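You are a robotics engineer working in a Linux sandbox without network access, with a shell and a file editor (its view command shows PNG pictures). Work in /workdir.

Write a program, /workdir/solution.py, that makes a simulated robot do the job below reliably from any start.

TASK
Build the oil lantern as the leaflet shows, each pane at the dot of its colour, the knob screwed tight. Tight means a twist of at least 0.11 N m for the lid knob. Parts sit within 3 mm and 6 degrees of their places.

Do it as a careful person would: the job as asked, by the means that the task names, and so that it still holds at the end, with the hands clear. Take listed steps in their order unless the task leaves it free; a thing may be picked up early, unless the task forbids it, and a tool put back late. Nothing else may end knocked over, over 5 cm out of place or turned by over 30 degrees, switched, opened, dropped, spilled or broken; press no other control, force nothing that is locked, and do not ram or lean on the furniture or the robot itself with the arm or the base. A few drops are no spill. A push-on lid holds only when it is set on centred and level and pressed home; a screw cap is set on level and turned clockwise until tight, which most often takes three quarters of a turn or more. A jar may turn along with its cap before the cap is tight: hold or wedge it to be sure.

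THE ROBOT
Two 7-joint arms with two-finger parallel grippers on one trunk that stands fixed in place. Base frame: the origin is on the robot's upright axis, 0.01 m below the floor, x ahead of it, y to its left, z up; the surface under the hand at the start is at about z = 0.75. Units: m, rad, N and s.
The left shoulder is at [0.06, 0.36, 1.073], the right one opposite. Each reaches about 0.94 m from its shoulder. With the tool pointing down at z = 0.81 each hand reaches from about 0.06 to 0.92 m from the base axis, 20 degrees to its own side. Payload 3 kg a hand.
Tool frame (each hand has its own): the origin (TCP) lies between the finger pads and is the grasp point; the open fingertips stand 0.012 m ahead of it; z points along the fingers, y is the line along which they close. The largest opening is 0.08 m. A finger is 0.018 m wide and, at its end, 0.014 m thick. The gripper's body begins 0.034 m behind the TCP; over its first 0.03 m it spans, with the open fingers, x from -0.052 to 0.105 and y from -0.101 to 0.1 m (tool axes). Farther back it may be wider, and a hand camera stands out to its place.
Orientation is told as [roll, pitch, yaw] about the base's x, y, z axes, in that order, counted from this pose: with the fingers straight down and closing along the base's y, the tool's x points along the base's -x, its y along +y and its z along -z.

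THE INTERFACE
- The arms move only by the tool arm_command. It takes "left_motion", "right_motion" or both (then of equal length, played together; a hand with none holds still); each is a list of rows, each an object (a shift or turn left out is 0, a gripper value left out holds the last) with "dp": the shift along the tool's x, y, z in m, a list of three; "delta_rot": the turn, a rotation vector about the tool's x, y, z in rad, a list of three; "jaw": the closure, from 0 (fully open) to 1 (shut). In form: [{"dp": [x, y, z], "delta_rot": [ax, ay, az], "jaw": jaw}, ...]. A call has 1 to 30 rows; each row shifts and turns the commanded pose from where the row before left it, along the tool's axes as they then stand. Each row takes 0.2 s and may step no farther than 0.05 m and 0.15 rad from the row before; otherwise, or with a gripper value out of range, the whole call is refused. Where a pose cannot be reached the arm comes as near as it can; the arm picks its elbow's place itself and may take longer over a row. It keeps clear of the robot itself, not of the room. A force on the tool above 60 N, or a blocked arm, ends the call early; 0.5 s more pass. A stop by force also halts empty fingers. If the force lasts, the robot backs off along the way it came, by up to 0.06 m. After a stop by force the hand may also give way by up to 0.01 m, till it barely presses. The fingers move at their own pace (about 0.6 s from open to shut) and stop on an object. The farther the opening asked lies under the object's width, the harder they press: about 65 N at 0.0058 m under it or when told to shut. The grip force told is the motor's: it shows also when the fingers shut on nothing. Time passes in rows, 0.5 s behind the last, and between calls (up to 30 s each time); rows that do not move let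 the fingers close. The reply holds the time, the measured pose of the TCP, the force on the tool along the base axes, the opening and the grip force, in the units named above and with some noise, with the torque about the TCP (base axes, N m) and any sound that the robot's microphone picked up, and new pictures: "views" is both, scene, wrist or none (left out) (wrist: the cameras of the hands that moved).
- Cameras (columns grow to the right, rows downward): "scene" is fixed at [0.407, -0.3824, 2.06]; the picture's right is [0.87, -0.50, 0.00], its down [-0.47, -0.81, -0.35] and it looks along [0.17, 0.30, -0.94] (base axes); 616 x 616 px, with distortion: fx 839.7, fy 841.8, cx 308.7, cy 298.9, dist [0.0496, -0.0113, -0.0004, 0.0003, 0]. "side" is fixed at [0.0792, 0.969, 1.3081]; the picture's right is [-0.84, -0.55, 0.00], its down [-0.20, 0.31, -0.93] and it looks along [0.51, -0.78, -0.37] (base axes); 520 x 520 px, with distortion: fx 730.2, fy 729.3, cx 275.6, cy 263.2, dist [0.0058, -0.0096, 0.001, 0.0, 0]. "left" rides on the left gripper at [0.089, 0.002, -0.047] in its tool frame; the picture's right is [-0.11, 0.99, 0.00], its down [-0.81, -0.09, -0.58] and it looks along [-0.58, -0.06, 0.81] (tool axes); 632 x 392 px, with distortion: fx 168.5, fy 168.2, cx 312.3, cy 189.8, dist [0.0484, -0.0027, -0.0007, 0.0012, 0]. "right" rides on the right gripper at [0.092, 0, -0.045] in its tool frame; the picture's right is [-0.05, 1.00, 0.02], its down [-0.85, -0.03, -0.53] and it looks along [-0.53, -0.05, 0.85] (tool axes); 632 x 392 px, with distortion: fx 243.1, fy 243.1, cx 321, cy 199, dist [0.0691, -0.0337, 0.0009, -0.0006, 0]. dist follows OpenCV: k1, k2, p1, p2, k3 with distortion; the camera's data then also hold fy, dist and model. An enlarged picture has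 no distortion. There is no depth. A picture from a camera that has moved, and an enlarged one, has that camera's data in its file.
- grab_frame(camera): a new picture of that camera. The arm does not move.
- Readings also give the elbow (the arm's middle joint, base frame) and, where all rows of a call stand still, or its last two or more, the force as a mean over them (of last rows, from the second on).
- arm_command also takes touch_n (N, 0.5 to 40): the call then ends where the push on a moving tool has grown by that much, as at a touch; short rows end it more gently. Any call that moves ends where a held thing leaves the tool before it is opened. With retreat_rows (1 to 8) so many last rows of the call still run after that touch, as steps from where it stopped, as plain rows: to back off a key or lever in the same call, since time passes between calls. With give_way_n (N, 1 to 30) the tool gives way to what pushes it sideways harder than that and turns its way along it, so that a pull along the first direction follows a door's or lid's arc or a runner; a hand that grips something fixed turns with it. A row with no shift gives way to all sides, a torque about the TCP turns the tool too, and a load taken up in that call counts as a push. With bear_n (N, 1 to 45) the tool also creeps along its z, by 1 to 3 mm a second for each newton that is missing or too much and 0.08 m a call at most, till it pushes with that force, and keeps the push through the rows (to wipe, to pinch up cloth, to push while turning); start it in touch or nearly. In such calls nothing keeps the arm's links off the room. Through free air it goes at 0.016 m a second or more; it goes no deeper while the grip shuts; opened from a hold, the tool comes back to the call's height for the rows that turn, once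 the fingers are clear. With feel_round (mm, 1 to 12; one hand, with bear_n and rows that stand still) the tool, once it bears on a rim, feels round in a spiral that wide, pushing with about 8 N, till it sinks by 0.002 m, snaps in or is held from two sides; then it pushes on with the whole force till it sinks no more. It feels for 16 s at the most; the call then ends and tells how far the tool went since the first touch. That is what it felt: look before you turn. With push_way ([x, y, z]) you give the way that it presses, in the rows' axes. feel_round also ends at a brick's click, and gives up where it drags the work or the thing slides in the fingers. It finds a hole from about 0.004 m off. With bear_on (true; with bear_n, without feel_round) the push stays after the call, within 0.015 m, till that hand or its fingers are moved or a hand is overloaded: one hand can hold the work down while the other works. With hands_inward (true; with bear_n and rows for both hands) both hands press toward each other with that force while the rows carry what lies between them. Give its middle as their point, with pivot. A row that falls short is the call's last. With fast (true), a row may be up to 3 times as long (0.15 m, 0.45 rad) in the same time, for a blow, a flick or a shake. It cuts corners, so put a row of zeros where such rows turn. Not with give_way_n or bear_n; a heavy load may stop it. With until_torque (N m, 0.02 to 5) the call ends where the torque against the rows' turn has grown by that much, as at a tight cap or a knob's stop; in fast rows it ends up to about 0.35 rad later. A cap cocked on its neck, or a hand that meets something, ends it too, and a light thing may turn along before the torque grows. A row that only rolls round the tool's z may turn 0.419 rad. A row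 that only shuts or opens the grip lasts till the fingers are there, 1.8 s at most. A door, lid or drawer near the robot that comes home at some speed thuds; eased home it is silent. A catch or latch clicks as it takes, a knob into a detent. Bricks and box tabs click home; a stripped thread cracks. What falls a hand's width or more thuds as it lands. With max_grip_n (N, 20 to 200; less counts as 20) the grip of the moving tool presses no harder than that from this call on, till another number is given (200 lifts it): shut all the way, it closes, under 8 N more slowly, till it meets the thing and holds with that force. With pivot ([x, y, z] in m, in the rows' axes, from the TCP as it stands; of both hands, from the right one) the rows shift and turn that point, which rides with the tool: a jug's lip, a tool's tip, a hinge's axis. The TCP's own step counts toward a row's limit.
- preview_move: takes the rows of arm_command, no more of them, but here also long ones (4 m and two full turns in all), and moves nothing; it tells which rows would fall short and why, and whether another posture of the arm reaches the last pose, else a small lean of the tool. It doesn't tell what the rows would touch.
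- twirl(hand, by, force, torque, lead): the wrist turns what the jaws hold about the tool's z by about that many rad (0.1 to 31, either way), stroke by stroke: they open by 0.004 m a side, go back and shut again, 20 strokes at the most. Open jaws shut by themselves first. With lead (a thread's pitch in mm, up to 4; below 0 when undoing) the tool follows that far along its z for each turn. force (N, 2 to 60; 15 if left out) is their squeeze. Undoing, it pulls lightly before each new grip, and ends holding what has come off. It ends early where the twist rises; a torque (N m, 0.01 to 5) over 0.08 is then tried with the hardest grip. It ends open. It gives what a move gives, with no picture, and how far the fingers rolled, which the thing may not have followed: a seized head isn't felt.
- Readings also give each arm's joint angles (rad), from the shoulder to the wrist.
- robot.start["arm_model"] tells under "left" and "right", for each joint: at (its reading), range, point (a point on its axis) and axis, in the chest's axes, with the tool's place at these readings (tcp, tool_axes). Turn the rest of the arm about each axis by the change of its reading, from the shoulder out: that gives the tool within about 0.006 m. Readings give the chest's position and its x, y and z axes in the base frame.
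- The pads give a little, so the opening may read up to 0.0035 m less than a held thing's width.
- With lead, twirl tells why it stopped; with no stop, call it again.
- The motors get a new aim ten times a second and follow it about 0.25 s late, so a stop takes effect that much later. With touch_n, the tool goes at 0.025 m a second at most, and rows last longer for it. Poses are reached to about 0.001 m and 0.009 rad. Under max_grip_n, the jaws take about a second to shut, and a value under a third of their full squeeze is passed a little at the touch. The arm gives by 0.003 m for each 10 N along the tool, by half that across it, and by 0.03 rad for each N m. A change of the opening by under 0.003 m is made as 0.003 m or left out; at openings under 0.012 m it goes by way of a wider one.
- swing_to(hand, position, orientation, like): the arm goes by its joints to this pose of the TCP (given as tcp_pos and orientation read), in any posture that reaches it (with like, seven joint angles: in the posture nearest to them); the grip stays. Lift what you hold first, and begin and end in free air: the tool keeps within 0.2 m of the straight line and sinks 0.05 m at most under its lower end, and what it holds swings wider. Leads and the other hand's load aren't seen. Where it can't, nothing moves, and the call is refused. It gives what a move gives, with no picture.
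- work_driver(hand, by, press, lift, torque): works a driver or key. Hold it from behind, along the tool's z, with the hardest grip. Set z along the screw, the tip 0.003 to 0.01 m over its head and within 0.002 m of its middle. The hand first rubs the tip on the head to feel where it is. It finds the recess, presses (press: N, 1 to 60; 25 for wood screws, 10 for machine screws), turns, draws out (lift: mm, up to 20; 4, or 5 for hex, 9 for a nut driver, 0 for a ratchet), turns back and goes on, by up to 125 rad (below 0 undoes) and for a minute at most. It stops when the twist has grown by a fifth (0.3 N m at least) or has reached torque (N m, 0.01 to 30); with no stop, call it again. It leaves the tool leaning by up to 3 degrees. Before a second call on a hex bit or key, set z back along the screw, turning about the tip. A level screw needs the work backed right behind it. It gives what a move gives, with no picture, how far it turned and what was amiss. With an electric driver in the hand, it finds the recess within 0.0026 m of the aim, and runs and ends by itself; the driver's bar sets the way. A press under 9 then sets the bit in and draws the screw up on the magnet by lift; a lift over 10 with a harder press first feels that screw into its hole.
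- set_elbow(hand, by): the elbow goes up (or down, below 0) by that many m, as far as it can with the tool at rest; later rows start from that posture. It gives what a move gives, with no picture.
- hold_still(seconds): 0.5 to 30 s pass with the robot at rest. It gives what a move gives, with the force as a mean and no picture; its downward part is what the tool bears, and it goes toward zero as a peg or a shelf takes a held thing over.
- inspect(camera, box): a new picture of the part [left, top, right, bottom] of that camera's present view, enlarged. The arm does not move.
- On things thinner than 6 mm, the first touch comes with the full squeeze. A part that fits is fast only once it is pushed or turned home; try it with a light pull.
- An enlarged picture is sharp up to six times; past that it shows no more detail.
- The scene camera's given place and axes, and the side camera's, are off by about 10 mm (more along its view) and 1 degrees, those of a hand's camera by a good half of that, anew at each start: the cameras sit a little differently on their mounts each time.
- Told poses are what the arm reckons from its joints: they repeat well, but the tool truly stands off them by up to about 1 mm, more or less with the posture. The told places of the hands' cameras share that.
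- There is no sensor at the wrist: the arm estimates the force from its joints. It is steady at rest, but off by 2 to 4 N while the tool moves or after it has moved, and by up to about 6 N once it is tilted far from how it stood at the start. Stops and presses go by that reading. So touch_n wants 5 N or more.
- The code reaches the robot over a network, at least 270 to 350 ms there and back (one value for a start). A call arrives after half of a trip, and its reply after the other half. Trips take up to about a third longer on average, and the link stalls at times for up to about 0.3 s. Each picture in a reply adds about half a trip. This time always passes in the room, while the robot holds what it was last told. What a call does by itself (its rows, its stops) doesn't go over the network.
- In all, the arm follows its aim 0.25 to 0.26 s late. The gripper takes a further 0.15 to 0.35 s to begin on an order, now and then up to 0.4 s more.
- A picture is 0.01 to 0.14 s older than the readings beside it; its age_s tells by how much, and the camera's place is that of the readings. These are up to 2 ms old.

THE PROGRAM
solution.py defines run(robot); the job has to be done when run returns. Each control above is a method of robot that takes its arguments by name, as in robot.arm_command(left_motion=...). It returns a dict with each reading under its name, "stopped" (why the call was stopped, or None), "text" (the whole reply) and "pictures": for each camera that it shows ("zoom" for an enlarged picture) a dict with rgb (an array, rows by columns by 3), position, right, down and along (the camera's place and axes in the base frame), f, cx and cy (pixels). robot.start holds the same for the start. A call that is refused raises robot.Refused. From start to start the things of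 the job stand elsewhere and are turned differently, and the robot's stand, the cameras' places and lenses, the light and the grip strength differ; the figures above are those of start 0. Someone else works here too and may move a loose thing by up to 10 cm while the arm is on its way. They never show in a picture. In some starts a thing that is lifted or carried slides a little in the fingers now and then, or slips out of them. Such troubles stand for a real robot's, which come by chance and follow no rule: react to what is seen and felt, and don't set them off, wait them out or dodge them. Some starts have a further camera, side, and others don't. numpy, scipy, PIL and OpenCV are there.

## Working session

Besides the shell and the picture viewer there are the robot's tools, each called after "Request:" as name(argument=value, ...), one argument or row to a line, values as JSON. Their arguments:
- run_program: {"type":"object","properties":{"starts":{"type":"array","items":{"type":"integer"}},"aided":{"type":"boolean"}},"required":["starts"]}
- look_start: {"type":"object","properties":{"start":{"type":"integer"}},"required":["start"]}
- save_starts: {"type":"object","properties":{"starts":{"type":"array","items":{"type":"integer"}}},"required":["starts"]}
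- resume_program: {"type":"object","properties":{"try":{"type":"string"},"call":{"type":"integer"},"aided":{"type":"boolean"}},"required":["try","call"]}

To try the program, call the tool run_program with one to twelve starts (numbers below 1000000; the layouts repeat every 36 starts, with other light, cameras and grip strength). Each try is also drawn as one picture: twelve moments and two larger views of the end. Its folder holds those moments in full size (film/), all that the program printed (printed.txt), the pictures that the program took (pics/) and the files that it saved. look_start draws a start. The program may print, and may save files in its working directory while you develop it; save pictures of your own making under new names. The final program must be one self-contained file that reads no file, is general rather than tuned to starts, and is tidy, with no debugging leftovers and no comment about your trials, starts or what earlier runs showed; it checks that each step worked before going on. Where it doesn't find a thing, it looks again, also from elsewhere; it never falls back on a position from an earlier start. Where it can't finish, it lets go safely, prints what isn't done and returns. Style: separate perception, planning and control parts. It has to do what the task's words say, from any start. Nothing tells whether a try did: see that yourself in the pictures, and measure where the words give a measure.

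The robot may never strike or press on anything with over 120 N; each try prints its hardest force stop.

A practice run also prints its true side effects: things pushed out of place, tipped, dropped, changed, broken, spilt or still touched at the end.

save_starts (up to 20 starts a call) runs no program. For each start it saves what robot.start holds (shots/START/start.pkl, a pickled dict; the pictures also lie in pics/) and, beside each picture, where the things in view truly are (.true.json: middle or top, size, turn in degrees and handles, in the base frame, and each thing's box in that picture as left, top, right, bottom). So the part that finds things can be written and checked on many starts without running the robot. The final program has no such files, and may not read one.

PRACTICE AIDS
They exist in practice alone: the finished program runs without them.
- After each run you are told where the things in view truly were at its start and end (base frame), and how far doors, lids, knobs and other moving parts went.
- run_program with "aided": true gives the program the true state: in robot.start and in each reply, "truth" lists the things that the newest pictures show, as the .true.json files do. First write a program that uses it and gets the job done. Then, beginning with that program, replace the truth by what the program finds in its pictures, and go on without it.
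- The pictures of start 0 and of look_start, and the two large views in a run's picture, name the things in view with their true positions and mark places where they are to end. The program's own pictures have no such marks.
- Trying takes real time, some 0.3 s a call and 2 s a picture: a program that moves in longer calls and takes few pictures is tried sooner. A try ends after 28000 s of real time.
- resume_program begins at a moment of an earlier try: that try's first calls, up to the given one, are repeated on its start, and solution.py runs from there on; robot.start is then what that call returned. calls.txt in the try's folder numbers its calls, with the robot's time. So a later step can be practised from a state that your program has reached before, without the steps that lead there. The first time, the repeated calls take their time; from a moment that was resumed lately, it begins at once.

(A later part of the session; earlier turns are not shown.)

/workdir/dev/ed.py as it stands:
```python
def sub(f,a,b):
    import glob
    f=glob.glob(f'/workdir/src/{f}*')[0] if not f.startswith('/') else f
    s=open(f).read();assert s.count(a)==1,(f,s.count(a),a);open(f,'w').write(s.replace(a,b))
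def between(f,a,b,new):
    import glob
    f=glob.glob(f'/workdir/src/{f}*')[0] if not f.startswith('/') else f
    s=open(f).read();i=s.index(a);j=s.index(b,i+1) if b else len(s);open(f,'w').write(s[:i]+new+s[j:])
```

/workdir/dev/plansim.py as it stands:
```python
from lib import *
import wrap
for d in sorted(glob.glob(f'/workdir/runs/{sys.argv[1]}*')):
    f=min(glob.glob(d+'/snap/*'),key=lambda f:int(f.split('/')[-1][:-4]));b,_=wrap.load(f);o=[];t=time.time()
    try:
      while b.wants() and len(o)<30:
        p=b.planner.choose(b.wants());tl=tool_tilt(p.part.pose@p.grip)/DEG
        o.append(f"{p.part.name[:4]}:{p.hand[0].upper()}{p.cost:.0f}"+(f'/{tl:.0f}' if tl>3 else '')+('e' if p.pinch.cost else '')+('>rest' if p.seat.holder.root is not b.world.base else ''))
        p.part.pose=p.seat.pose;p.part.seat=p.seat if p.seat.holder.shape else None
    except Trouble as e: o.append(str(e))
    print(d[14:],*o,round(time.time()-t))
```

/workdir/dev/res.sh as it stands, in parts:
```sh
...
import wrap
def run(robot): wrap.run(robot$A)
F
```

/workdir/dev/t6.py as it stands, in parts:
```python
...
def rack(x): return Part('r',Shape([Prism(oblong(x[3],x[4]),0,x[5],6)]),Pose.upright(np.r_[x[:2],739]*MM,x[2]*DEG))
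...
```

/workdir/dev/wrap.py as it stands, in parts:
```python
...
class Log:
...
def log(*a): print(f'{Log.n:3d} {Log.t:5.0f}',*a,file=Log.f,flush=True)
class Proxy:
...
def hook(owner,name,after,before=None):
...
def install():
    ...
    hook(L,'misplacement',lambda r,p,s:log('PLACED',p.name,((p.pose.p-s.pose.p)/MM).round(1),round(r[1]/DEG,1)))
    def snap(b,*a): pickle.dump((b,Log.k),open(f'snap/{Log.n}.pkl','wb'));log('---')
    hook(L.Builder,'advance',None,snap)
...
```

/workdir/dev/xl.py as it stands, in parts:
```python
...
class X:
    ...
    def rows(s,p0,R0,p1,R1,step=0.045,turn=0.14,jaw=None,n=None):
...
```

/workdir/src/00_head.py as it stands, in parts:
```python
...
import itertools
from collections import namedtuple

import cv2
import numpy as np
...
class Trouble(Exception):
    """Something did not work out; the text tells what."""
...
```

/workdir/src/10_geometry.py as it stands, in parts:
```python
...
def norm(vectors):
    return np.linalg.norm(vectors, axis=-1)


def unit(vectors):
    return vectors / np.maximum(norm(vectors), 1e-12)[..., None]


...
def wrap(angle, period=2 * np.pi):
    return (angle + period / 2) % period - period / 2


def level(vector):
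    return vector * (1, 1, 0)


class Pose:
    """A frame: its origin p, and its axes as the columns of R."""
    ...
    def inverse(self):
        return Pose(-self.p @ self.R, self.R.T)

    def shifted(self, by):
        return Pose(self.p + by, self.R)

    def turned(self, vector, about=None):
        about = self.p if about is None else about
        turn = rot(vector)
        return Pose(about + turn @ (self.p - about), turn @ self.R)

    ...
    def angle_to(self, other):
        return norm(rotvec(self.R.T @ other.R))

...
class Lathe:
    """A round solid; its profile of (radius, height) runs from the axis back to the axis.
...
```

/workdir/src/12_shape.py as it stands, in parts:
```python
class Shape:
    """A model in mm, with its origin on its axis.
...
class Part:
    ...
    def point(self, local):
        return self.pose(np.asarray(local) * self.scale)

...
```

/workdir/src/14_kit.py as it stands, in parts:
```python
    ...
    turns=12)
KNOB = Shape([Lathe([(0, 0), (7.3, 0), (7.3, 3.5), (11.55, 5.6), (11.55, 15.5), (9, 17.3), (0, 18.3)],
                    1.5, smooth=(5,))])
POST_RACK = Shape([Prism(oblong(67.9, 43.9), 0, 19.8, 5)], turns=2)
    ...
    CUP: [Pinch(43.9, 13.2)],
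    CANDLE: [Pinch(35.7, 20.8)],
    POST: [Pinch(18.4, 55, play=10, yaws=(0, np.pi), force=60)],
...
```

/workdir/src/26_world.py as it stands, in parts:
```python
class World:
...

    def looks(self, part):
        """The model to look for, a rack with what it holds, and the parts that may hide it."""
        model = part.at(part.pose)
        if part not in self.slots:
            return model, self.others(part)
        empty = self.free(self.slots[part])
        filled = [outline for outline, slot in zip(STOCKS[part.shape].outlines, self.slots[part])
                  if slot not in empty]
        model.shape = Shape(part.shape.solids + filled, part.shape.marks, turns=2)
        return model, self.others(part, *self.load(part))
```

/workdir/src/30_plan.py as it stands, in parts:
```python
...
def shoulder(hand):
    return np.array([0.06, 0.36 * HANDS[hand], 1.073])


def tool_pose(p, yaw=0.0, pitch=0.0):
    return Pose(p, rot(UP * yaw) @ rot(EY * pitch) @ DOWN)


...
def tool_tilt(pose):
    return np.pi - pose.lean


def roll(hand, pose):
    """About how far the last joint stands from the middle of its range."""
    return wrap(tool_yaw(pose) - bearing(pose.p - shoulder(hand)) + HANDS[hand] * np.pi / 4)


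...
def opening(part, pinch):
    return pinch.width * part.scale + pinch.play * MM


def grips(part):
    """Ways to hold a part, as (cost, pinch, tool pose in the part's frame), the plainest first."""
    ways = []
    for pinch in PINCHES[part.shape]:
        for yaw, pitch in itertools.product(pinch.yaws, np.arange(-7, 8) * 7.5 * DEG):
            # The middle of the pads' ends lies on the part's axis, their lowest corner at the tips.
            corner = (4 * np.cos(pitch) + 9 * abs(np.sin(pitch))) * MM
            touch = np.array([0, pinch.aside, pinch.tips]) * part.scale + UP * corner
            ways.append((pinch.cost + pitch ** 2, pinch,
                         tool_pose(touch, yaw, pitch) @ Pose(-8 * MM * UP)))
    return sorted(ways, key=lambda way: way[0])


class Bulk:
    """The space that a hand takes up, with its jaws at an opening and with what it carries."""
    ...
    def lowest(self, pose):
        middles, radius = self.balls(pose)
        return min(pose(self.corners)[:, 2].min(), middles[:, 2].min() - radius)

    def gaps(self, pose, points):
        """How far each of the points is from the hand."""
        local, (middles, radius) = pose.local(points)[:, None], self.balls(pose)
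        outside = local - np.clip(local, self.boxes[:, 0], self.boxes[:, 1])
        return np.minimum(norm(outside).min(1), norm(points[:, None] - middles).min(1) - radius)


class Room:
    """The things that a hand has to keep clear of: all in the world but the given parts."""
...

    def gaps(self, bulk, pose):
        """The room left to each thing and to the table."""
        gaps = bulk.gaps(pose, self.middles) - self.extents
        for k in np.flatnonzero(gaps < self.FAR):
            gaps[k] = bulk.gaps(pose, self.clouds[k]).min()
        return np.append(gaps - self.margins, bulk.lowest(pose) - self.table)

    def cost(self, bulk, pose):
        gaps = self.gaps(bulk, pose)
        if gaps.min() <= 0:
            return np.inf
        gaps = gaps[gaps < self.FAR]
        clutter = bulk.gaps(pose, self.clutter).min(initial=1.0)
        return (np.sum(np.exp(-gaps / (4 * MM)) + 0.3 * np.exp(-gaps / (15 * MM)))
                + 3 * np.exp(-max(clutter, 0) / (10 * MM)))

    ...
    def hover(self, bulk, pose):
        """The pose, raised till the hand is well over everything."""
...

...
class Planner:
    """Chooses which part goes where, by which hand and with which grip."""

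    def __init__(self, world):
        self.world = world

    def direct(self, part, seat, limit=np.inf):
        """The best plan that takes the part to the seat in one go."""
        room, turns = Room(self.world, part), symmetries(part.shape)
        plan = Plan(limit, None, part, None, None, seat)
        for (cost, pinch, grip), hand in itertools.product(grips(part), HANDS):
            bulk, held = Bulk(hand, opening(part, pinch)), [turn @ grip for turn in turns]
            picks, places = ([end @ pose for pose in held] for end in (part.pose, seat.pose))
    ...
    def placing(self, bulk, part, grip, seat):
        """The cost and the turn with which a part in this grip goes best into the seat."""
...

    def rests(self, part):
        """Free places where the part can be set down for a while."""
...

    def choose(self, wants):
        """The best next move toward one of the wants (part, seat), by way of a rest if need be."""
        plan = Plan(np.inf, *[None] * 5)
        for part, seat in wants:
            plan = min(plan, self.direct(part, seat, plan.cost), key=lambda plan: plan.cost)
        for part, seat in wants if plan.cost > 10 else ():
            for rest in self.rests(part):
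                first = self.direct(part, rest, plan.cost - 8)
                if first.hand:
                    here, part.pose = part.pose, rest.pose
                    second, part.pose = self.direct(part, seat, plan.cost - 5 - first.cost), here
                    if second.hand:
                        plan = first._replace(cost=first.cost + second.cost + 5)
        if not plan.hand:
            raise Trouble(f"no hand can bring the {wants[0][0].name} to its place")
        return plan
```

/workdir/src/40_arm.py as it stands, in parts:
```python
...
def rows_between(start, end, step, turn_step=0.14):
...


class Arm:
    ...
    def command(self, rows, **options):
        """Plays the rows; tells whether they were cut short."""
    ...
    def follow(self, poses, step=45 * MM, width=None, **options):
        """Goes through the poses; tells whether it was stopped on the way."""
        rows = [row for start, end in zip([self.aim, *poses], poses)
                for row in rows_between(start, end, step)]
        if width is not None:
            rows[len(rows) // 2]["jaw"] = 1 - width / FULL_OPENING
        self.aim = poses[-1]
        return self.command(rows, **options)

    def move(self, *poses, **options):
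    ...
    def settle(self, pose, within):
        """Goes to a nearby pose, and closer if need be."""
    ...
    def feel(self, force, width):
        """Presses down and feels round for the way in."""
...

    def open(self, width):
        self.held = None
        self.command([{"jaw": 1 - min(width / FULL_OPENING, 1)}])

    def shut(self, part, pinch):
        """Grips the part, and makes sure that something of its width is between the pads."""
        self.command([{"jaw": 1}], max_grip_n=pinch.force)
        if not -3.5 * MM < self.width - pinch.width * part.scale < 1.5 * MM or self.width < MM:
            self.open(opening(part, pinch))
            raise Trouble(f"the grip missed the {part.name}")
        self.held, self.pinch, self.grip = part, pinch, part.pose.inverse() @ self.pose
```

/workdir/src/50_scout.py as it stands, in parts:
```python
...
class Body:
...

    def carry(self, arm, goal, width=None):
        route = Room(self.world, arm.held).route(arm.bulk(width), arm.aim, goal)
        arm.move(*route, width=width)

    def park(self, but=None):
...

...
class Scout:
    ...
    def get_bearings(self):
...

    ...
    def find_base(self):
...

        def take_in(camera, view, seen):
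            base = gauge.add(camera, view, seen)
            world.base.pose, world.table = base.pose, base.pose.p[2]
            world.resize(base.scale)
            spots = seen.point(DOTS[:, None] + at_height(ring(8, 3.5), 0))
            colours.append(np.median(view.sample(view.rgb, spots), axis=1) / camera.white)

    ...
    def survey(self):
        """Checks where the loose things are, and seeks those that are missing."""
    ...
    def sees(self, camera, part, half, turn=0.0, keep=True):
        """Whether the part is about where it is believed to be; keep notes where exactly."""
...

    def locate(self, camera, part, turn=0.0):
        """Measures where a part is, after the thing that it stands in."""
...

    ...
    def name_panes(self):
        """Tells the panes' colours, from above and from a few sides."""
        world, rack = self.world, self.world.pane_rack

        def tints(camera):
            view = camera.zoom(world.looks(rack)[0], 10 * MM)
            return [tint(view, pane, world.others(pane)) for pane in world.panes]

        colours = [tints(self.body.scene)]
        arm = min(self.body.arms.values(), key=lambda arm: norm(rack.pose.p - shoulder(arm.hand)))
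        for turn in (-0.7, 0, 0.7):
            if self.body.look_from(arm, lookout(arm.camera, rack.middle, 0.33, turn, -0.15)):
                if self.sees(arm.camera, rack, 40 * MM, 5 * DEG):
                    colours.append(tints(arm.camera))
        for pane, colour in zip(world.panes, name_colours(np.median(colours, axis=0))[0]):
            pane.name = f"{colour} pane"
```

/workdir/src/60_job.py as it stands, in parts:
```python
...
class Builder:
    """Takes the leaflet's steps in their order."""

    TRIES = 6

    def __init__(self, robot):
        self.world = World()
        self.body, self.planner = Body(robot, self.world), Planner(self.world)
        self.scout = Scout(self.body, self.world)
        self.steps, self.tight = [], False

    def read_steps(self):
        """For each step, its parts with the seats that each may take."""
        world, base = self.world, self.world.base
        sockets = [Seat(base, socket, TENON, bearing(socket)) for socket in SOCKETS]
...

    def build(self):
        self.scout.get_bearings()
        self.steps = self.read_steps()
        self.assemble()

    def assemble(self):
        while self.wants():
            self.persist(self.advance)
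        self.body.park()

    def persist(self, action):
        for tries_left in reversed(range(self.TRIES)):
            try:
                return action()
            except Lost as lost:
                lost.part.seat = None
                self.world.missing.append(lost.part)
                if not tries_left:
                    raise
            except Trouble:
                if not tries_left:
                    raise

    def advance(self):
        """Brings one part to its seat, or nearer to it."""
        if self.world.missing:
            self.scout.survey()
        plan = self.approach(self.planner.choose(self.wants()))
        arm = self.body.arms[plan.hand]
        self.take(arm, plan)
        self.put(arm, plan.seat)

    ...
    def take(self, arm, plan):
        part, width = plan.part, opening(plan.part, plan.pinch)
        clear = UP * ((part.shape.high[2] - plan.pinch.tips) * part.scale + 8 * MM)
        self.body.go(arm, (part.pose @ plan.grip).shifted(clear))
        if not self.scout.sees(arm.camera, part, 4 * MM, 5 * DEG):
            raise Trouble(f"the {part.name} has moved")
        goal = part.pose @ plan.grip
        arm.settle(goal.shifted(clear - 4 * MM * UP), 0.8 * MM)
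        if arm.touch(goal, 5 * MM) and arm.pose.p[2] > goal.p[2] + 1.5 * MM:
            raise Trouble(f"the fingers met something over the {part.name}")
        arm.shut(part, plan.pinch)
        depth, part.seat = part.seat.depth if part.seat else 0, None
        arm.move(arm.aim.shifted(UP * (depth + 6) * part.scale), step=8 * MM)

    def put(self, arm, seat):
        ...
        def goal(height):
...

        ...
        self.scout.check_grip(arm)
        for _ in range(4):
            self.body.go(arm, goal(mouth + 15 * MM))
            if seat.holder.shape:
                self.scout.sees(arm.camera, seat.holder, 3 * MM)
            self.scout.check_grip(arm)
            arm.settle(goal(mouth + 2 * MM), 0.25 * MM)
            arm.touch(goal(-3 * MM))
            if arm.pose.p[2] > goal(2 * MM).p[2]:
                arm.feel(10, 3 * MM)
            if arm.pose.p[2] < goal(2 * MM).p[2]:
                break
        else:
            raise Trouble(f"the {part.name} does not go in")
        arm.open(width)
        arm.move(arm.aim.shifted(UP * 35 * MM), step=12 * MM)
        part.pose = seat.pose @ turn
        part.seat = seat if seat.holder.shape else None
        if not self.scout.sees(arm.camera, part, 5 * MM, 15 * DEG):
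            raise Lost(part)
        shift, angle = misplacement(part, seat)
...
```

```bash
cd /workdir/dev; python - <<'E'
from ed import *
between('14','DISH = ','POST = ','''DISH = Shape([Lathe([(0, 0), (25.4, 0), (26.03, 0.65), (26.03, 14.9), (23.17, 14.9), (22.64, 3.7),
                     (0, 3.7)], 2.5, smooth=(1, 2))])
CUP = Shape([Lathe([(0, 0), (21, 0), (22.03, 1), (22.03, 22.5), (19, 22.5), (18.4, 3.8), (0, 3.8)],
                   2.5, smooth=(1, 2))])
CANDLE = Shape([Lathe([(0, 0), (16.9, 0), (17.96, 1.1), (17.96, 30.3), (17.34, 31.8), (15.8, 32.4),
                       (0, 32.4)], 2, smooth=(1, 2, 3, 4, 5))])
''')
sub('14','Pinch(35.7, 20.8)','Pinch(35.7, 22)')
sub('14','''(11.55, 15.5), (9, 17.3), (0, 18.3)],
                    1.5, smooth=(5,))])''','''(11.55, 15.5), (9, 17.3), (0, 18.3)],
                    1.2, smooth=(3, 4, 5))])''')
sub('30','''        gaps = bulk.gaps(pose, self.middles) - self.extents
        for k in np.flatnonzero(gaps < self.FAR):
            gaps[k] = bulk.gaps(pose, self.clouds[k]).min()
        return np.append(gaps - self.margins, bulk.lowest(pose) - self.table)
''','''        gaps, lowest = bulk.gaps(pose, self.middles) - self.extents, bulk.lowest(pose)
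        for k in np.flatnonzero(gaps < self.FAR):
            cloud = self.clouds[k]
            gaps[k] = bulk.gaps(pose, cloud[cloud[:, 2] > lowest - below]).min(initial=1.0)
        return np.append(gaps - self.margins, np.sign(lowest - self.table))
''')
sub('30','''    def gaps(self, bulk, pose):
        """The room left to each thing and to the table."""''','''    def gaps(self, bulk, pose, below=FAR):
        """The room left to each thing, but for what lies more than so far below the hand."""''')
sub('30','''        gaps = self.gaps(bulk, pose)
        if gaps.min() <= 0''','''        gaps = self.gaps(bulk, pose, below=0)
        if gaps.min() <= 0''')
sub('30','pinch.cost + pitch ** 2','pinch.cost + 2 * abs(pitch)')
between('30','    def choose',None,'''    def by_rest(self, part, seat, limit, meanwhile=()):
        """The best first leg to a rest, at the cost of both; meanwhile, other parts move to seats."""
        plan = Plan(limit, None, part, None, None, seat)
        for rest in self.rests(part):
            first = self.direct(part, rest, plan.cost - self.DETOUR)
            if first.hand:
                with self.world.supposing([*meanwhile, (part, rest)]):
                    second = self.direct(part, seat, plan.cost - self.DETOUR - first.cost)
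                if second.hand:
                    plan = first._replace(cost=first.cost + second.cost + self.DETOUR)
        return plan

    def choose(self, wants):
        """The best next move toward one of the wants (part, seat), by way of a rest if need be."""
        plan = Plan(np.inf, *[None] * 5)
        for way, (part, seat) in itertools.product((self.direct, self.by_rest), wants):
            plan = min(plan, way(part, seat, plan.cost), key=lambda plan: plan.cost)
        if not plan.hand:
            raise Trouble(f"no hand can bring the {wants[0][0].name} to its place")
        return plan

    def forethought(self, part, seat, meanwhile):
        """A plan that sets the part elsewhere now, if what is built meanwhile would hem it in."""
        with self.world.supposing(meanwhile):
            later = self.by_rest(part, seat, self.direct(part, seat).cost).cost
        return self.by_rest(part, seat, later - 1, meanwhile)

''')
sub('30','''with which grip."""
''','''with which grip."""

    DETOUR = 4
''')
sub('00','from collections import namedtuple\n','from collections import namedtuple\nfrom contextlib import contextmanager\n')
sub('26','    def looks(','''    @contextmanager
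    def supposing(self, moves):
        """For a while, has the parts at the seats given with them."""
        before = {part: part.pose for part, _ in moves}
        for part, seat in moves:
            part.pose = seat.pose
        try:
            yield
        finally:
            for part, pose in before.items():
                part.pose = pose

    def looks(''')
sub('40','''        rows = [row for start, end in zip([self.aim, *poses], poses)
                for row in rows_between(start, end, step)]
        if width is not None:
            rows[len(rows) // 2]["jaw"] = 1 - width / FULL_OPENING
        self.aim = poses[-1]
        return self.command(rows, **options)
''','''        legs = [rows_between(start, end, step) for start, end in zip([self.aim, *poses], poses)]
        if width is not None:
            legs[1][0]["jaw"] = 1 - min(width / FULL_OPENING, 1)
        self.aim = poses[-1]
        return self.command(sum(legs, []), **options)
''')
sub('40','Goes through the poses; tells whether it was stopped on the way.','Goes through the poses, setting the jaws after the first; tells whether it was stopped.')
sub('40','''    def open(self''','''    @contextmanager
    def bearing_down(self, force):
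        """For a while, presses the tool straight down where it stands."""
        place = self.pose.p
        shift = -CREEP * force * unit(level(place - shoulder(self.hand)))
        for _ in range(2):
            self.command([{"dp": (shift @ self.aim.R / 4).tolist()}] * 4 + [{}], bear_n=force)
            self.aim, shift = self.aim.shifted(shift), level(place - self.pose.p)
        self.aim = self.aim.shifted(-UP * SINKING * force)
        try:
            yield
        finally:
            self.follow([Pose(level(place) + UP * self.pose.p[2], self.aim.R)], step=4 * MM)

    def wring(self, angle, **options):
        """Rolls the tool clockwise; tells the torque that is read against that."""
        count = int(abs(angle) / 0.4) + 1
        self.aim = self.aim @ Pose(R=rot(UP * angle))
        self.command([{"delta_rot": [0, 0, angle / count]}] * count, **options)
        return self.torque[2]

    def open(self''')
sub('40','''        self.held, self.pinch, self.grip = part, pinch, part.pose.inverse() @ self.pose
''','''
    def hold(self, part, pinch):
        self.shut(part, pinch)
        self.held, self.pinch, self.grip = part, pinch, part.pose.inverse() @ self.pose
''')
sub('60','arm.shut(part, plan.pinch)','arm.hold(part, plan.pinch)')
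between('60','    def build(','    def persist','''    def build(self):
        self.scout.get_bearings()
        self.steps = self.read_steps()
        self.persist(self.make_room)
        self.assemble()

    def assemble(self):
        while self.wants():
            self.persist(self.advance)
        self.persist(self.tighten)
        self.body.park()

''')
between('60','    def advance','    def take','''    def recover(self):
        """Puts down what a hand still holds, and finds what is missing."""
        for arm in self.body.arms.values():
            if arm.held:
                bulk = Bulk(arm.hand, opening(arm.held, arm.pinch))
                self.put(arm, min(self.planner.rests(arm.held), key=lambda rest:
                                  self.planner.placing(bulk, arm.held, arm.grip, rest)[0]))
        if self.world.missing:
            self.scout.survey()

    def make_room(self):
        """Moves the parts away from the base that the growing lantern would hem in."""
        moves = [(part, seats[k % len(seats)]) for step in self.steps
                 for k, (part, seats) in enumerate(step.items())]
        for k, (part, seat) in enumerate(moves):
            if not part.seat:
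                plan = self.planner.forethought(part, seat, moves[:k])
                if plan.hand:
                    self.bring([(part, plan.seat)])

    def advance(self):
        self.bring(self.wants())

    def bring(self, wants):
        """Brings one of the parts to its seat, or nearer to it."""
        for _ in range(4):
            plan = self.planner.choose(wants)
            arm = self.body.arms[plan.hand]
            if self.approach(arm, plan):
                self.take(arm, plan)
                return self.put(arm, plan.seat)
            wants = [(part, seat) for part, seat in wants if part is plan.part]
        raise Trouble(f"the {plan.part.name} cannot be measured")

    def approach(self, arm, plan):
        """Looks at the part from above; tells whether it lies as the plan takes it to."""
        part, width, believed = plan.part, opening(plan.part, plan.pinch), plan.part.pose
        self.body.go(arm, Room(self.world).hover(arm.bulk(width), believed @ plan.grip), width)
        self.scout.locate(arm.camera, part, np.pi)
        if part.shape.turns not in (2, 3, 6):
            return norm(part.pose.p - believed.p) < 6 * MM
        return norm(part.pose.p - believed.p) < 6 * MM and part.pose.angle_to(believed) < 5 * DEG

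''')
sub('60','''            try:
                return action()''','''            try:
                self.recover()
                return action()''')
sub('60','''            if arm.pose.p[2] > goal(2 * MM).p[2]:
                arm.feel(10, 3 * MM)
            if arm.pose.p[2] < goal(2 * MM).p[2]:
                break
''','''            home = goal(min(mouth * 0.55, 4 * MM) or 4 * MM).p[2]
            if arm.pose.p[2] > home:
                arm.feel(10, 3 * MM)
            if arm.pose.p[2] < home:
                break
''')
sub('60','''

def run(robot)''','''
    def tighten(self):
        """Screws the knob down. Pressing on it keeps the lid from turning along."""
        knob, pinch = self.world.knob, PINCHES[KNOB][0]
        arm = self.body.nearest(knob.pose.p)
        width = opening(knob, pinch)

        def start():
            pose = tool_pose(knob.point(UP * (pinch.tips + 1)) + 12 * MM * UP)
            return pose.turned(UP * (self.STROKE / 2 - roll(arm.hand, pose)))

        def twist(**options):
            return np.mean([arm.wring(0.06, **options) for _ in range(20)])

        self.body.go(arm, start().shifted(40 * MM * UP), width)
        self.scout.locate(arm.camera, self.world.lid, np.pi)
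        arm.settle(start().shifted(20 * MM * UP), MM)
        arm.wring(self.STROKE / 2)
        idle = twist()
        self.body.go(arm, start().shifted(20 * MM * UP))
        for press in self.PRESSES:
            self.scout.sees(arm.camera, self.world.lid, 4 * MM, np.pi)
            self.scout.sees(arm.camera, knob, 2 * MM)
            arm.settle(start(), 0.6 * MM)
            arm.shut(knob, pinch)
            with arm.bearing_down(press):
                arm.wring(self.STROKE if press < 30 else self.STROKE / 2, bear_n=press)
                self.tight = press >= 30 and twist(bear_n=press) - idle > self.TWIST
            arm.open(width)
            if self.tight:
                return
            arm.wring(roll(arm.hand, arm.aim) - self.STROKE / 2)
        raise Trouble("the knob does not get tight")


def run(robot)''')
sub('60','''    TRIES = 6
''','''    TRIES = 6
    STROKE, TWIST = 4.6, 0.16
    PRESSES = [15] * 7 + [32, 32, 42, 42]
''')
sub('50','''    def carry(self''','''    def nearest(self, point):
        return min(self.arms.values(), key=lambda arm: norm(point - shoulder(arm.hand)))

    def carry(self''')
sub('50','min(self.body.arms.values(), key=lambda arm: norm(rack.pose.p - shoulder(arm.hand)))','self.body.nearest(rack.pose.p)')
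sub('/workdir/dev/plansim.py','''    try:
''','''    def bring(wants):
        p=b.planner.choose(wants);o.append(f'EARLY {p.part.name} {p.cost:.0f}/{tool_tilt(p.part.pose@p.grip)/DEG:.0f}');p.part.pose=p.seat.pose
    b.bring=bring
    try:
      b.make_room()
''')
sub('/workdir/dev/wrap.py',"    def snap(","    hook(L.Arm,'wring',lambda r,a,ang,**k:log('   wring',round(ang,1),k,a.pose.p,a.force,r) if abs(ang)>.1 else print(r,end=' ',file=Log.f))\n    def snap(")
E
python plansim.py 018
```

```text
018_start0 dish:R0 cup:L1 cand:L0 post:L1/7 post:L1 post:L1 post:L1 post:L1 post:L1 oran:R2 yell:R3 purp:R4/7 blue:R15/23e>rest blue:R4/7 no hand can bring the green pane to its place 7
018_start1 dish:L0 cup:R0 cand:L0 post:L1 post:L1 post:R1/7 post:R1 post:L1 post:R1/8 red :R3 purp:R3 gree:R3 yell:R3 blue:R3 oran:R8e>rest oran:R2 crow:R0 bowl:L0 lid:R0 knob:L0 8
018_start2 EARLY knob 0/0 dish:L0 cup:L1/8 cand:R0 post:L1/8 post:R1 post:R1/7 post:R1 post:R1/8 post:R1/8 gree:R2 purp:R3 yell:L3 oran:L3 red :L3 blue:L2 crow:R0 bowl:R0 lid:L0 knob:R0 16
018_start3 dish:L1 cup:R2/15 cand:L2/15 post:L1 post:R1 post:L1/8 post:L1 post:L1 post:L1/7 gree:R2 oran:R2 yell:R3 purp:R3 blue:R3 red :R3 crow:R0 bowl:R1 lid:R0 knob:L0 8
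018_start4 dish:L3/7 cup:L1/8 cand:R1/7 post:R1 post:R1 post:R1 post:L1 post:L1 post:L1/7 purp:R2 red :R2 blue:R2 oran:R2 gree:R2 yell:R2 crow:R0 bowl:L0 lid:L1/7 knob:L0 8
018_start5 EARLY knob 0/0 dish:R0 cup:L2/8 cand:L0 post:R1/8 post:L1 post:R1/8 post:R1 post:R1/8 post:R1/7 red :L2 gree:L3 blue:L3 yell:L3 purp:L3 oran:L2 crow:R0 bowl:R0 lid:L1/7 knob:R0 15
```

```bash
cd /workdir && ls src dev runs | head -120 && wc -l src/*.py && cat solution.py
```

```text
dev:
__pycache__
cal0.py
cal4.pkl
ed.py
exp3.py
exp4.py
lib.py
meas.py
meas2.py
mont.py
ov.sh
plansim.py
pr.sh
res.sh
sheet.py
sv.py
t1.py
t2.py
t3.py
t4.py
t5.py
t6.py
t7.py
wrap.py
xl.py

runs:
002_start4
004_start4
005_start4
006_start4
007_start4
008_start4
009_start4
010_start4
011_start4
012_start4
013_start4
014_start4
015_start4
016_start0
016_start14
016_start6
017_start4
018_start0
018_start1
018_start2
018_start3
018_start4
018_start5
019_start4
020_start4

src:
00_head.py
10_geometry.py
12_shape.py
14_kit.py
20_view.py
22_fit.py
24_camera.py
26_world.py
30_plan.py
40_arm.py
50_scout.py
60_job.py
   38 src/00_head.py
  176 src/10_geometry.py
   99 src/12_shape.py
   95 src/14_kit.py
   68 src/20_view.py
  165 src/22_fit.py
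  143 src/24_camera.py
   73 src/26_world.py
  249 src/30_plan.py
  130 src/40_arm.py
  199 src/50_scout.py
  204 src/60_job.py
 1639 total
import sys; sys.path.insert(0,'/workdir/dev')
import wrap
def run(robot): wrap.run(robot,resume=('018_start4',80))
```

```bash
cd /workdir && cat src/00_head.py src/10_geometry.py src/12_shape.py src/14_kit.py
```

```text
"""Builds the oil lantern with two arms.

Geometry    poses, and models of the kit's parts
Perception  finds parts by fitting the models' edges to pictures
Planning    arm kinematics, clearance, choice of grips and ways
Control     moves an arm, grips, feels and presses
Job         the leaflet's steps, each checked before the next
"""
import itertools
from collections import namedtuple
from contextlib import contextmanager

import cv2
import numpy as np
from scipy import ndimage
from scipy.optimize import least_squares, linear_sum_assignment
from scipy.spatial.transform import Rotation

MM = 0.001
DEG = np.pi / 180
SIXTH = np.pi / 3
EX, EY, UP = np.eye(3)
DOWN = np.diag([-1.0, 1.0, -1.0])
HANDS = {"left": 1, "right": -1}


class Trouble(Exception):
    """Something did not work out; the text tells what."""


class Lost(Trouble):
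    """A part is not where it was believed to be."""

    def __init__(self, part):
        super().__init__(f"the {part.name} is not where it was")
        self.part = part


# ---------------------------------------------------------------------------
# Geometry
# ---------------------------------------------------------------------------

def rot(vector):
    return Rotation.from_rotvec(vector).as_matrix()


def rotvec(matrix):
    return Rotation.from_matrix(matrix).as_rotvec()


def norm(vectors):
    return np.linalg.norm(vectors, axis=-1)


def unit(vectors):
    return vectors / np.maximum(norm(vectors), 1e-12)[..., None]


def heading(angle):
    """Level unit vectors at these angles."""
    return np.stack([np.cos(angle), np.sin(angle), np.zeros_like(angle)], axis=-1)


def bearing(vector):
    return np.arctan2(vector[..., 1], vector[..., 0])


def wrap(angle, period=2 * np.pi):
    return (angle + period / 2) % period - period / 2


def level(vector):
    return vector * (1, 1, 0)


class Pose:
    """A frame: its origin p, and its axes as the columns of R."""

    def __init__(self, p=(0, 0, 0), R=None):
        self.p = np.array(p, float)
        self.R = np.eye(3) if R is None else np.array(R, float)

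    @classmethod
    def upright(cls, p, yaw=0.0):
        return cls(p, rot(UP * yaw))

    def __matmul__(self, other):
        return Pose(self(other.p), self.R @ other.R)

    def __call__(self, points):
        return np.asarray(points) @ self.R.T + self.p

    def local(self, points):
        return (np.asarray(points) - self.p) @ self.R

    def inverse(self):
        return Pose(-self.p @ self.R, self.R.T)

    def shifted(self, by):
        return Pose(self.p + by, self.R)

    def turned(self, vector, about=None):
        about = self.p if about is None else about
        turn = rot(vector)
        return Pose(about + turn @ (self.p - about), turn @ self.R)

    def toward(self, other, share):
        turn = rotvec(self.R.T @ other.R)
        return Pose(self.p + share * (other.p - self.p), self.R @ rot(share * turn))

    def angle_to(self, other):
        return norm(rotvec(self.R.T @ other.R))

    @property
    def yaw(self):
        return bearing(self.R[:, 0])

    @property
    def lean(self):
        return np.arccos(np.clip(self.R[2, 2], -1, 1))


def ring(count, radius, start=0.0):
    """Points spaced evenly round a circle, as x and y."""
    return radius * heading(start + np.arange(count) * 2 * np.pi / count)[:, :2]


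def line_edge(a, b, step):
    """Points along a straight edge, each with the edge's direction."""
    a, b = np.array(a, float), np.array(b, float)
    count = max(1, int(norm(b - a) / step))
    shares = (np.arange(count) + 1.0) / (count + 1)
    return np.hstack([a + shares[:, None] * (b - a), np.tile(unit(b - a), (count, 1))])


def circle_edge(centre, radius, step):
    count = max(8, int(2 * np.pi * radius / step))
    angles = np.arange(count) * 2 * np.pi / count
    return np.hstack([centre + radius * heading(angles), heading(angles + np.pi / 2)])


def loop_edge(corners, step):
    return np.vstack([line_edge(a, b, step) for a, b in zip(corners, np.roll(corners, -1, 0))])


def at_height(outline, z):
    return np.column_stack([outline, np.full(len(outline), z)])


def within(outline, points):
    """Which of the plane points lie inside the polygon."""
    x, y = points[..., 0], points[..., 1]
    inside = np.zeros(x.shape, bool)
    for (x0, y0), (x1, y1) in zip(outline, np.roll(outline, -1, 0)):
        if y0 != y1:
            inside ^= ((y0 > y) != (y1 > y)) & (x < x0 + (y - y0) * (x1 - x0) / (y1 - y0))
    return inside


class Lathe:
    """A round solid; its profile of (radius, height) runs from the axis back to the axis.

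    The corners listed in smooth show only where they form the outline.
    """

    def __init__(self, profile, step, smooth=(), at=(0, 0, 0)):
        self.profile, self.step, self.at = np.array(profile, float), step, np.array(at)
        self.rims = {i: circle_edge(UP * z, r, step) for i, (r, z) in enumerate(profile) if r > 0}
        self.smooth = smooth

    def holds(self, points):
        points = points - self.at
        return within(self.profile, np.stack([norm(points[..., :2]) + 1e-6, points[..., 2]], -1))

    def edges(self, eye):
        eye, edges, slopes = eye - self.at, [], np.diff(self.profile, axis=0)
        for i, rim in self.rims.items():
            if i in self.smooth:
                sight = eye - rim[:, :3]
                outward = (sight * unit(level(rim[:, :3]))).sum(1)
                before, after = (dz * outward - dr * sight[:, 2] for dr, dz in slopes[i - 1:i + 1])
                rim = rim[before * after < 0]
            edges.append(rim)
        for (r, z), (dr, dz) in zip(self.profile, slopes):
            cosine = (r + dr * (eye[2] - z) / max(dz, 1e-6)) / max(norm(eye[:2]), 1e-6)
            if dz > self.step and abs(cosine) < 1:
                for way in heading(bearing(eye) + np.array([-1, 1]) * np.arccos(cosine)):
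                    foot = way * r + UP * z
                    edges.append(line_edge(foot, foot + way * dr + UP * dz, self.step))
        return np.vstack(edges) + np.r_[self.at, 0, 0, 0]


class Prism:
    """A polygon in the first two axes of order, drawn out from low to high along the third."""

    def __init__(self, outline, low, high, step, side_step=None, order=(0, 1, 2)):
        self.outline, self.low, self.high = np.array(outline, float), low, high
        self.order = list(order)
        foot, top = at_height(self.outline, low), at_height(self.outline, high)
        lines = [loop_edge(foot, step), loop_edge(top, step)]
        lines += [line_edge(a, b, side_step or step) for a, b in zip(foot, top)]
        back = np.argsort(order)
        self.lines = np.vstack(lines)[:, np.r_[back, back + 3]]

    def holds(self, points):
        points = points[..., self.order]
        inside = (points[..., 2] > self.low) & (points[..., 2] < self.high)
        inside[inside] = within(self.outline, points[inside])
        return inside

    def edges(self, eye):
        return self.lines


class Shape:
    """A model in mm, with its origin on its axis.

    marks are edges drawn on it; turns tells how often it looks the same in a turn (0: round).
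    """

    def __init__(self, solids, marks=(), turns=0):
        self.solids, self.marks, self.turns = solids, list(marks), turns
        rims = np.vstack([solid.edges(1e4 * way)[:, :3] for solid in solids for way in (EX, EY)])
        self.low, self.high = rims.min(0), rims.max(0)
        self.radius = norm(rims[:, :2]).max()
        x, y, z = [np.arange(b - 0.1, a, -step) for a, b, step in zip(self.low, self.high, (7, 7, 2))]
        grid = np.stack(np.meshgrid(x, y, z), -1).reshape(-1, len(z), 3)
        solid = self.holds(grid)
        tops = grid[np.arange(len(grid)), solid.argmax(1)][solid.any(1)]
        self.cloud = np.unique(np.vstack([rims, tops]).round(1), axis=0)

    def holds(self, points):
        return np.any([solid.holds(points) for solid in self.solids], axis=0)

    def edges(self, eye):
        return np.vstack([solid.edges(eye) for solid in self.solids] + self.marks)

    def hides(self, points, eye):
        ways = unit(eye - points) + 1e-9
        bounds = (np.array([self.low, self.high])[:, None] - points) / ways
        near, far = np.maximum(bounds.min(0).max(1), 0.6), bounds.max(0).min(1)
        hidden = (far > near) & (near < norm(eye - points))
        if hidden.any():
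            steps = near[hidden, None] + (far - near)[hidden, None] * np.linspace(0, 1, 20) ** 2
            along = points[hidden, None] + ways[hidden, None] * steps[..., None]
            hidden[hidden] = self.holds(along).any(1)
        return hidden


class Part:
    """A thing in the room, loose or in a seat; scale is the length of one unit of its shape."""

    def __init__(self, name, shape, pose=None, scale=MM, seat=None):
        self.name, self.shape, self.pose, self.scale, self.seat = name, shape, pose, scale, seat

    def at(self, pose):
        return Part(self.name, self.shape, pose, self.scale, self.seat)

    @property
    def root(self):
        """The lowest of the things that carry this one."""
        return self.seat.holder.root if self.seat else self

    @property
    def radius(self):
        return self.shape.radius * self.scale

    @property
    def extent(self):
        """How far the part reaches from its middle."""
        return np.hypot(self.shape.radius, (self.shape.high - self.shape.low)[2] / 2) * self.scale

    def point(self, local):
        return self.pose(np.asarray(local) * self.scale)

    def frame(self, local, yaw=0.0):
        return self.pose @ Pose.upright(np.asarray(local) * self.scale, yaw)

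    @property
    def cloud(self):
        return self.point(self.shape.cloud)

    @property
    def middle(self):
        return self.point((self.shape.low + self.shape.high) / 2)

    def hides(self, points, eye):
        local = self.pose.local
        return self.shape.hides(local(points) / self.scale, local(eye) / self.scale)

    def edges(self, eye, others=()):
        """The points and directions of the edges that can be seen from the eye."""
        edges = self.shape.edges(self.pose.local(eye) / self.scale)
        points, tangents = self.point(edges[:, :3]), edges[:, 3:] @ self.pose.R.T
        sight = unit(self.middle - eye)
        for part in (self, *others):
            if norm(np.cross(part.middle - eye, sight)) < part.extent + self.extent:
                seen = ~part.hides(points, eye)
                points, tangents = points[seen], tangents[seen]
        return points, tangents


class Seat:
    """A place for a part in a holder, which it enters from above by depth; lengths in mm."""

    def __init__(self, holder, place, depth, yaw=0.0):
        self.holder, self.place, self.depth, self.yaw = holder, place, depth, yaw

    @property
    def pose(self):
        return self.holder.frame(self.place, self.yaw)


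def oblong(half_x, half_y):
    return np.array([(1, 1), (-1, 1), (-1, -1), (1, -1)]) * (half_x, half_y)


def moved_edge(edge, pose):
    return np.hstack([pose(edge[:, :3]), edge[:, 3:] @ pose.R.T])


def post_outline():
    lobe = np.vstack([[(9.05, -2), (3.85, -2), (3.85, 2), (9.05, 2)], ring(12, 9.27, 45 * DEG)[:2]])
    return np.vstack([lobe @ rot(UP * 2 * SIXTH * k)[:2, :2].T for k in range(3)])


# The kit in mm. Its true size differs from this by a common factor, which is measured.
BASE_TOP, RECESS_FLOOR, POST_HEIGHT, TENON, PANE_HEIGHT = 16.4, 12.0, 80.0, 12.5, 77.0
SOCKETS = at_height(ring(6, 57.85), BASE_TOP)
DOTS = at_height(ring(6, 63.05, SIXTH / 2), BASE_TOP)
RACKED_POSTS = np.array([(x, y, 19.5) for x in (-46.9, 0, 46.9) for y in (-24.5, 24.5)])
RACKED_PANES = np.array([(0, 33.45 * (k - 2.5), 4.6) for k in range(6)])
HUES = {"red": 0, "orange": 27, "yellow": 54, "green": 125, "blue": 225, "purple": 280}

BASE = Shape(
    [Prism(ring(6, 83.8), 0, BASE_TOP, 6)],
    [circle_edge(UP * BASE_TOP, 27.0, 4)] + [circle_edge(dot, 6.83, 3) for dot in DOTS]
    + [loop_edge(socket + at_height(ring(3, -7.8, bearing(socket)), 0), 3) for socket in SOCKETS],
    turns=6)
DISH = Shape([Lathe([(0, 0), (25.4, 0), (26.03, 0.65), (26.03, 14.9), (23.17, 14.9), (22.64, 3.7),
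                     (0, 3.7)], 2.5, smooth=(1, 2))])
CUP = Shape([Lathe([(0, 0), (21, 0), (22.03, 1), (22.03, 22.5), (19, 22.5), (18.4, 3.8), (0, 3.8)],
                   2.5, smooth=(1, 2))])
CANDLE = Shape([Lathe([(0, 0), (16.9, 0), (17.96, 1.1), (17.96, 30.3), (17.34, 31.8), (15.8, 32.4),
                       (0, 32.4)], 2, smooth=(1, 2, 3, 4, 5))])
POST = Shape(
    [Prism(post_outline(), 0, POST_HEIGHT, 1.2, 7), Prism(ring(3, -7.3), -TENON, 0, 1.2),
     Lathe([(0, 80), (2.78, 80), (2.78, 88.5), (1, 92.4), (0, 92.4)], 1.2, smooth=(2,))],
    turns=3)
PANE = Shape(
    [Prism([(-22.85, 0), (22.85, 0), (24.65, 1.8), (24.65, 75.2), (22.85, 77), (-22.85, 77),
            (-24.65, 75.2), (-24.65, 1.8)], -1.4, 1.4, 2.5, 1.4, order=(0, 2, 1))],
    turns=2)
CROWN = Shape(
    [Prism(ring(6, 70.9), 0, 10, 5)],
    [circle_edge(UP * 10, 24.6, 3)]
    + [circle_edge(level(socket) + UP * 10, 3.5, 2) for socket in SOCKETS],
    turns=6)
BOWL = Shape([Lathe([(0, 0), (23.3, 0), (23.3, 10.5), (27.06, 10.5), (27.06, 21.7), (21.7, 21.7),
                     (21.7, 3.4), (0, 3.4)], 3)])
LID = Shape(
    [Lathe([(0, 0), (20.7, 0), (20.7, 5.8), (26.07, 5.8), (26.07, 14.9), (19.6, 20.6), (10, 24.2),
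            (1.8, 25.2), (1.8, 32.5), (0, 32.5)], 2, smooth=(5, 6))],
    [moved_edge(circle_edge(0, 1.93, 2),
                Pose(R=rot(UP * k * SIXTH / 2)) @ Pose((23.14, 0, 18), rot(EY * 41.5 * DEG)))
     for k in range(12)],
    turns=12)
KNOB = Shape([Lathe([(0, 0), (7.3, 0), (7.3, 3.5), (11.55, 5.6), (11.55, 15.5), (9, 17.3), (0, 18.3)],
                    1.2, smooth=(3, 4, 5))])
POST_RACK = Shape([Prism(oblong(67.9, 43.9), 0, 19.8, 5)], turns=2)
PANE_RACK = Shape(
    [Prism(oblong(31.5, 100.5), 0, 23.4, 6)],
    [line_edge((-31.5, y + side, 23.4), (31.5, y + side, 23.4), 8)
     for y in RACKED_PANES[:, 1] for side in (-2.3, 2.3)],
    turns=2)
CARD = Pose(R=rot(-EY * 61 * DEG))
LEAFLET = Shape(
    [Prism([(0, 0), (225, 0), CARD(EX * 305)[::2]], -208, 208, 10, order=(0, 2, 1))], turns=1)
FINGER = Shape([Prism([(-0.5, 13), (15, 13), (15, -8), (27, -22), (27, -40), (-0.5, -40)],
                      -10, 10, 10, order=(1, 2, 0))])

# What a rack holds: the shape, where and how deep it sits, and its outline as seen from afar.
Stock = namedtuple("Stock", "shape places depth outlines")
STOCKS = {
    POST_RACK: Stock(POST, RACKED_POSTS, TENON, [
        Lathe([(0, 0), (9.2, 0), (9.2, POST_HEIGHT), (0, POST_HEIGHT)], 4, at=place)
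        for place in RACKED_POSTS]),
    PANE_RACK: Stock(PANE, RACKED_PANES, 19, [
        Prism(oblong(24.65, 1.4) + place[:2], 23.4, place[2] + PANE_HEIGHT, 4, 6)
        for place in RACKED_PANES]),
}

# Ways to grip an upright part: the width between the pads, the height of the fingertips, the play
# of the open jaws and the distance from the axis (mm), the hand's yaws, the force and a cost.
Pinch = namedtuple("Pinch", "width tips play aside yaws force cost",
                   defaults=(14, 0, (0,), 40, 0))
PINCHES = {
    DISH: [Pinch(52.1, 5.6)],
    CUP: [Pinch(43.9, 13.2)],
    CANDLE: [Pinch(35.7, 22)],
    POST: [Pinch(18.4, 55, play=10, yaws=(0, np.pi), force=60)],
    PANE: [Pinch(2.8, 55), Pinch(49.3, 55, yaws=(np.pi / 2,), cost=2)],
    CROWN: [Pinch(37.6, 1.5, play=13, aside=43, yaws=(0, np.pi), force=60)],
    BOWL: [Pinch(54.1, 11.7)],
    LID: [Pinch(52.1, 7.2)],
    KNOB: [Pinch(22.8, 3, force=60)],
}
```

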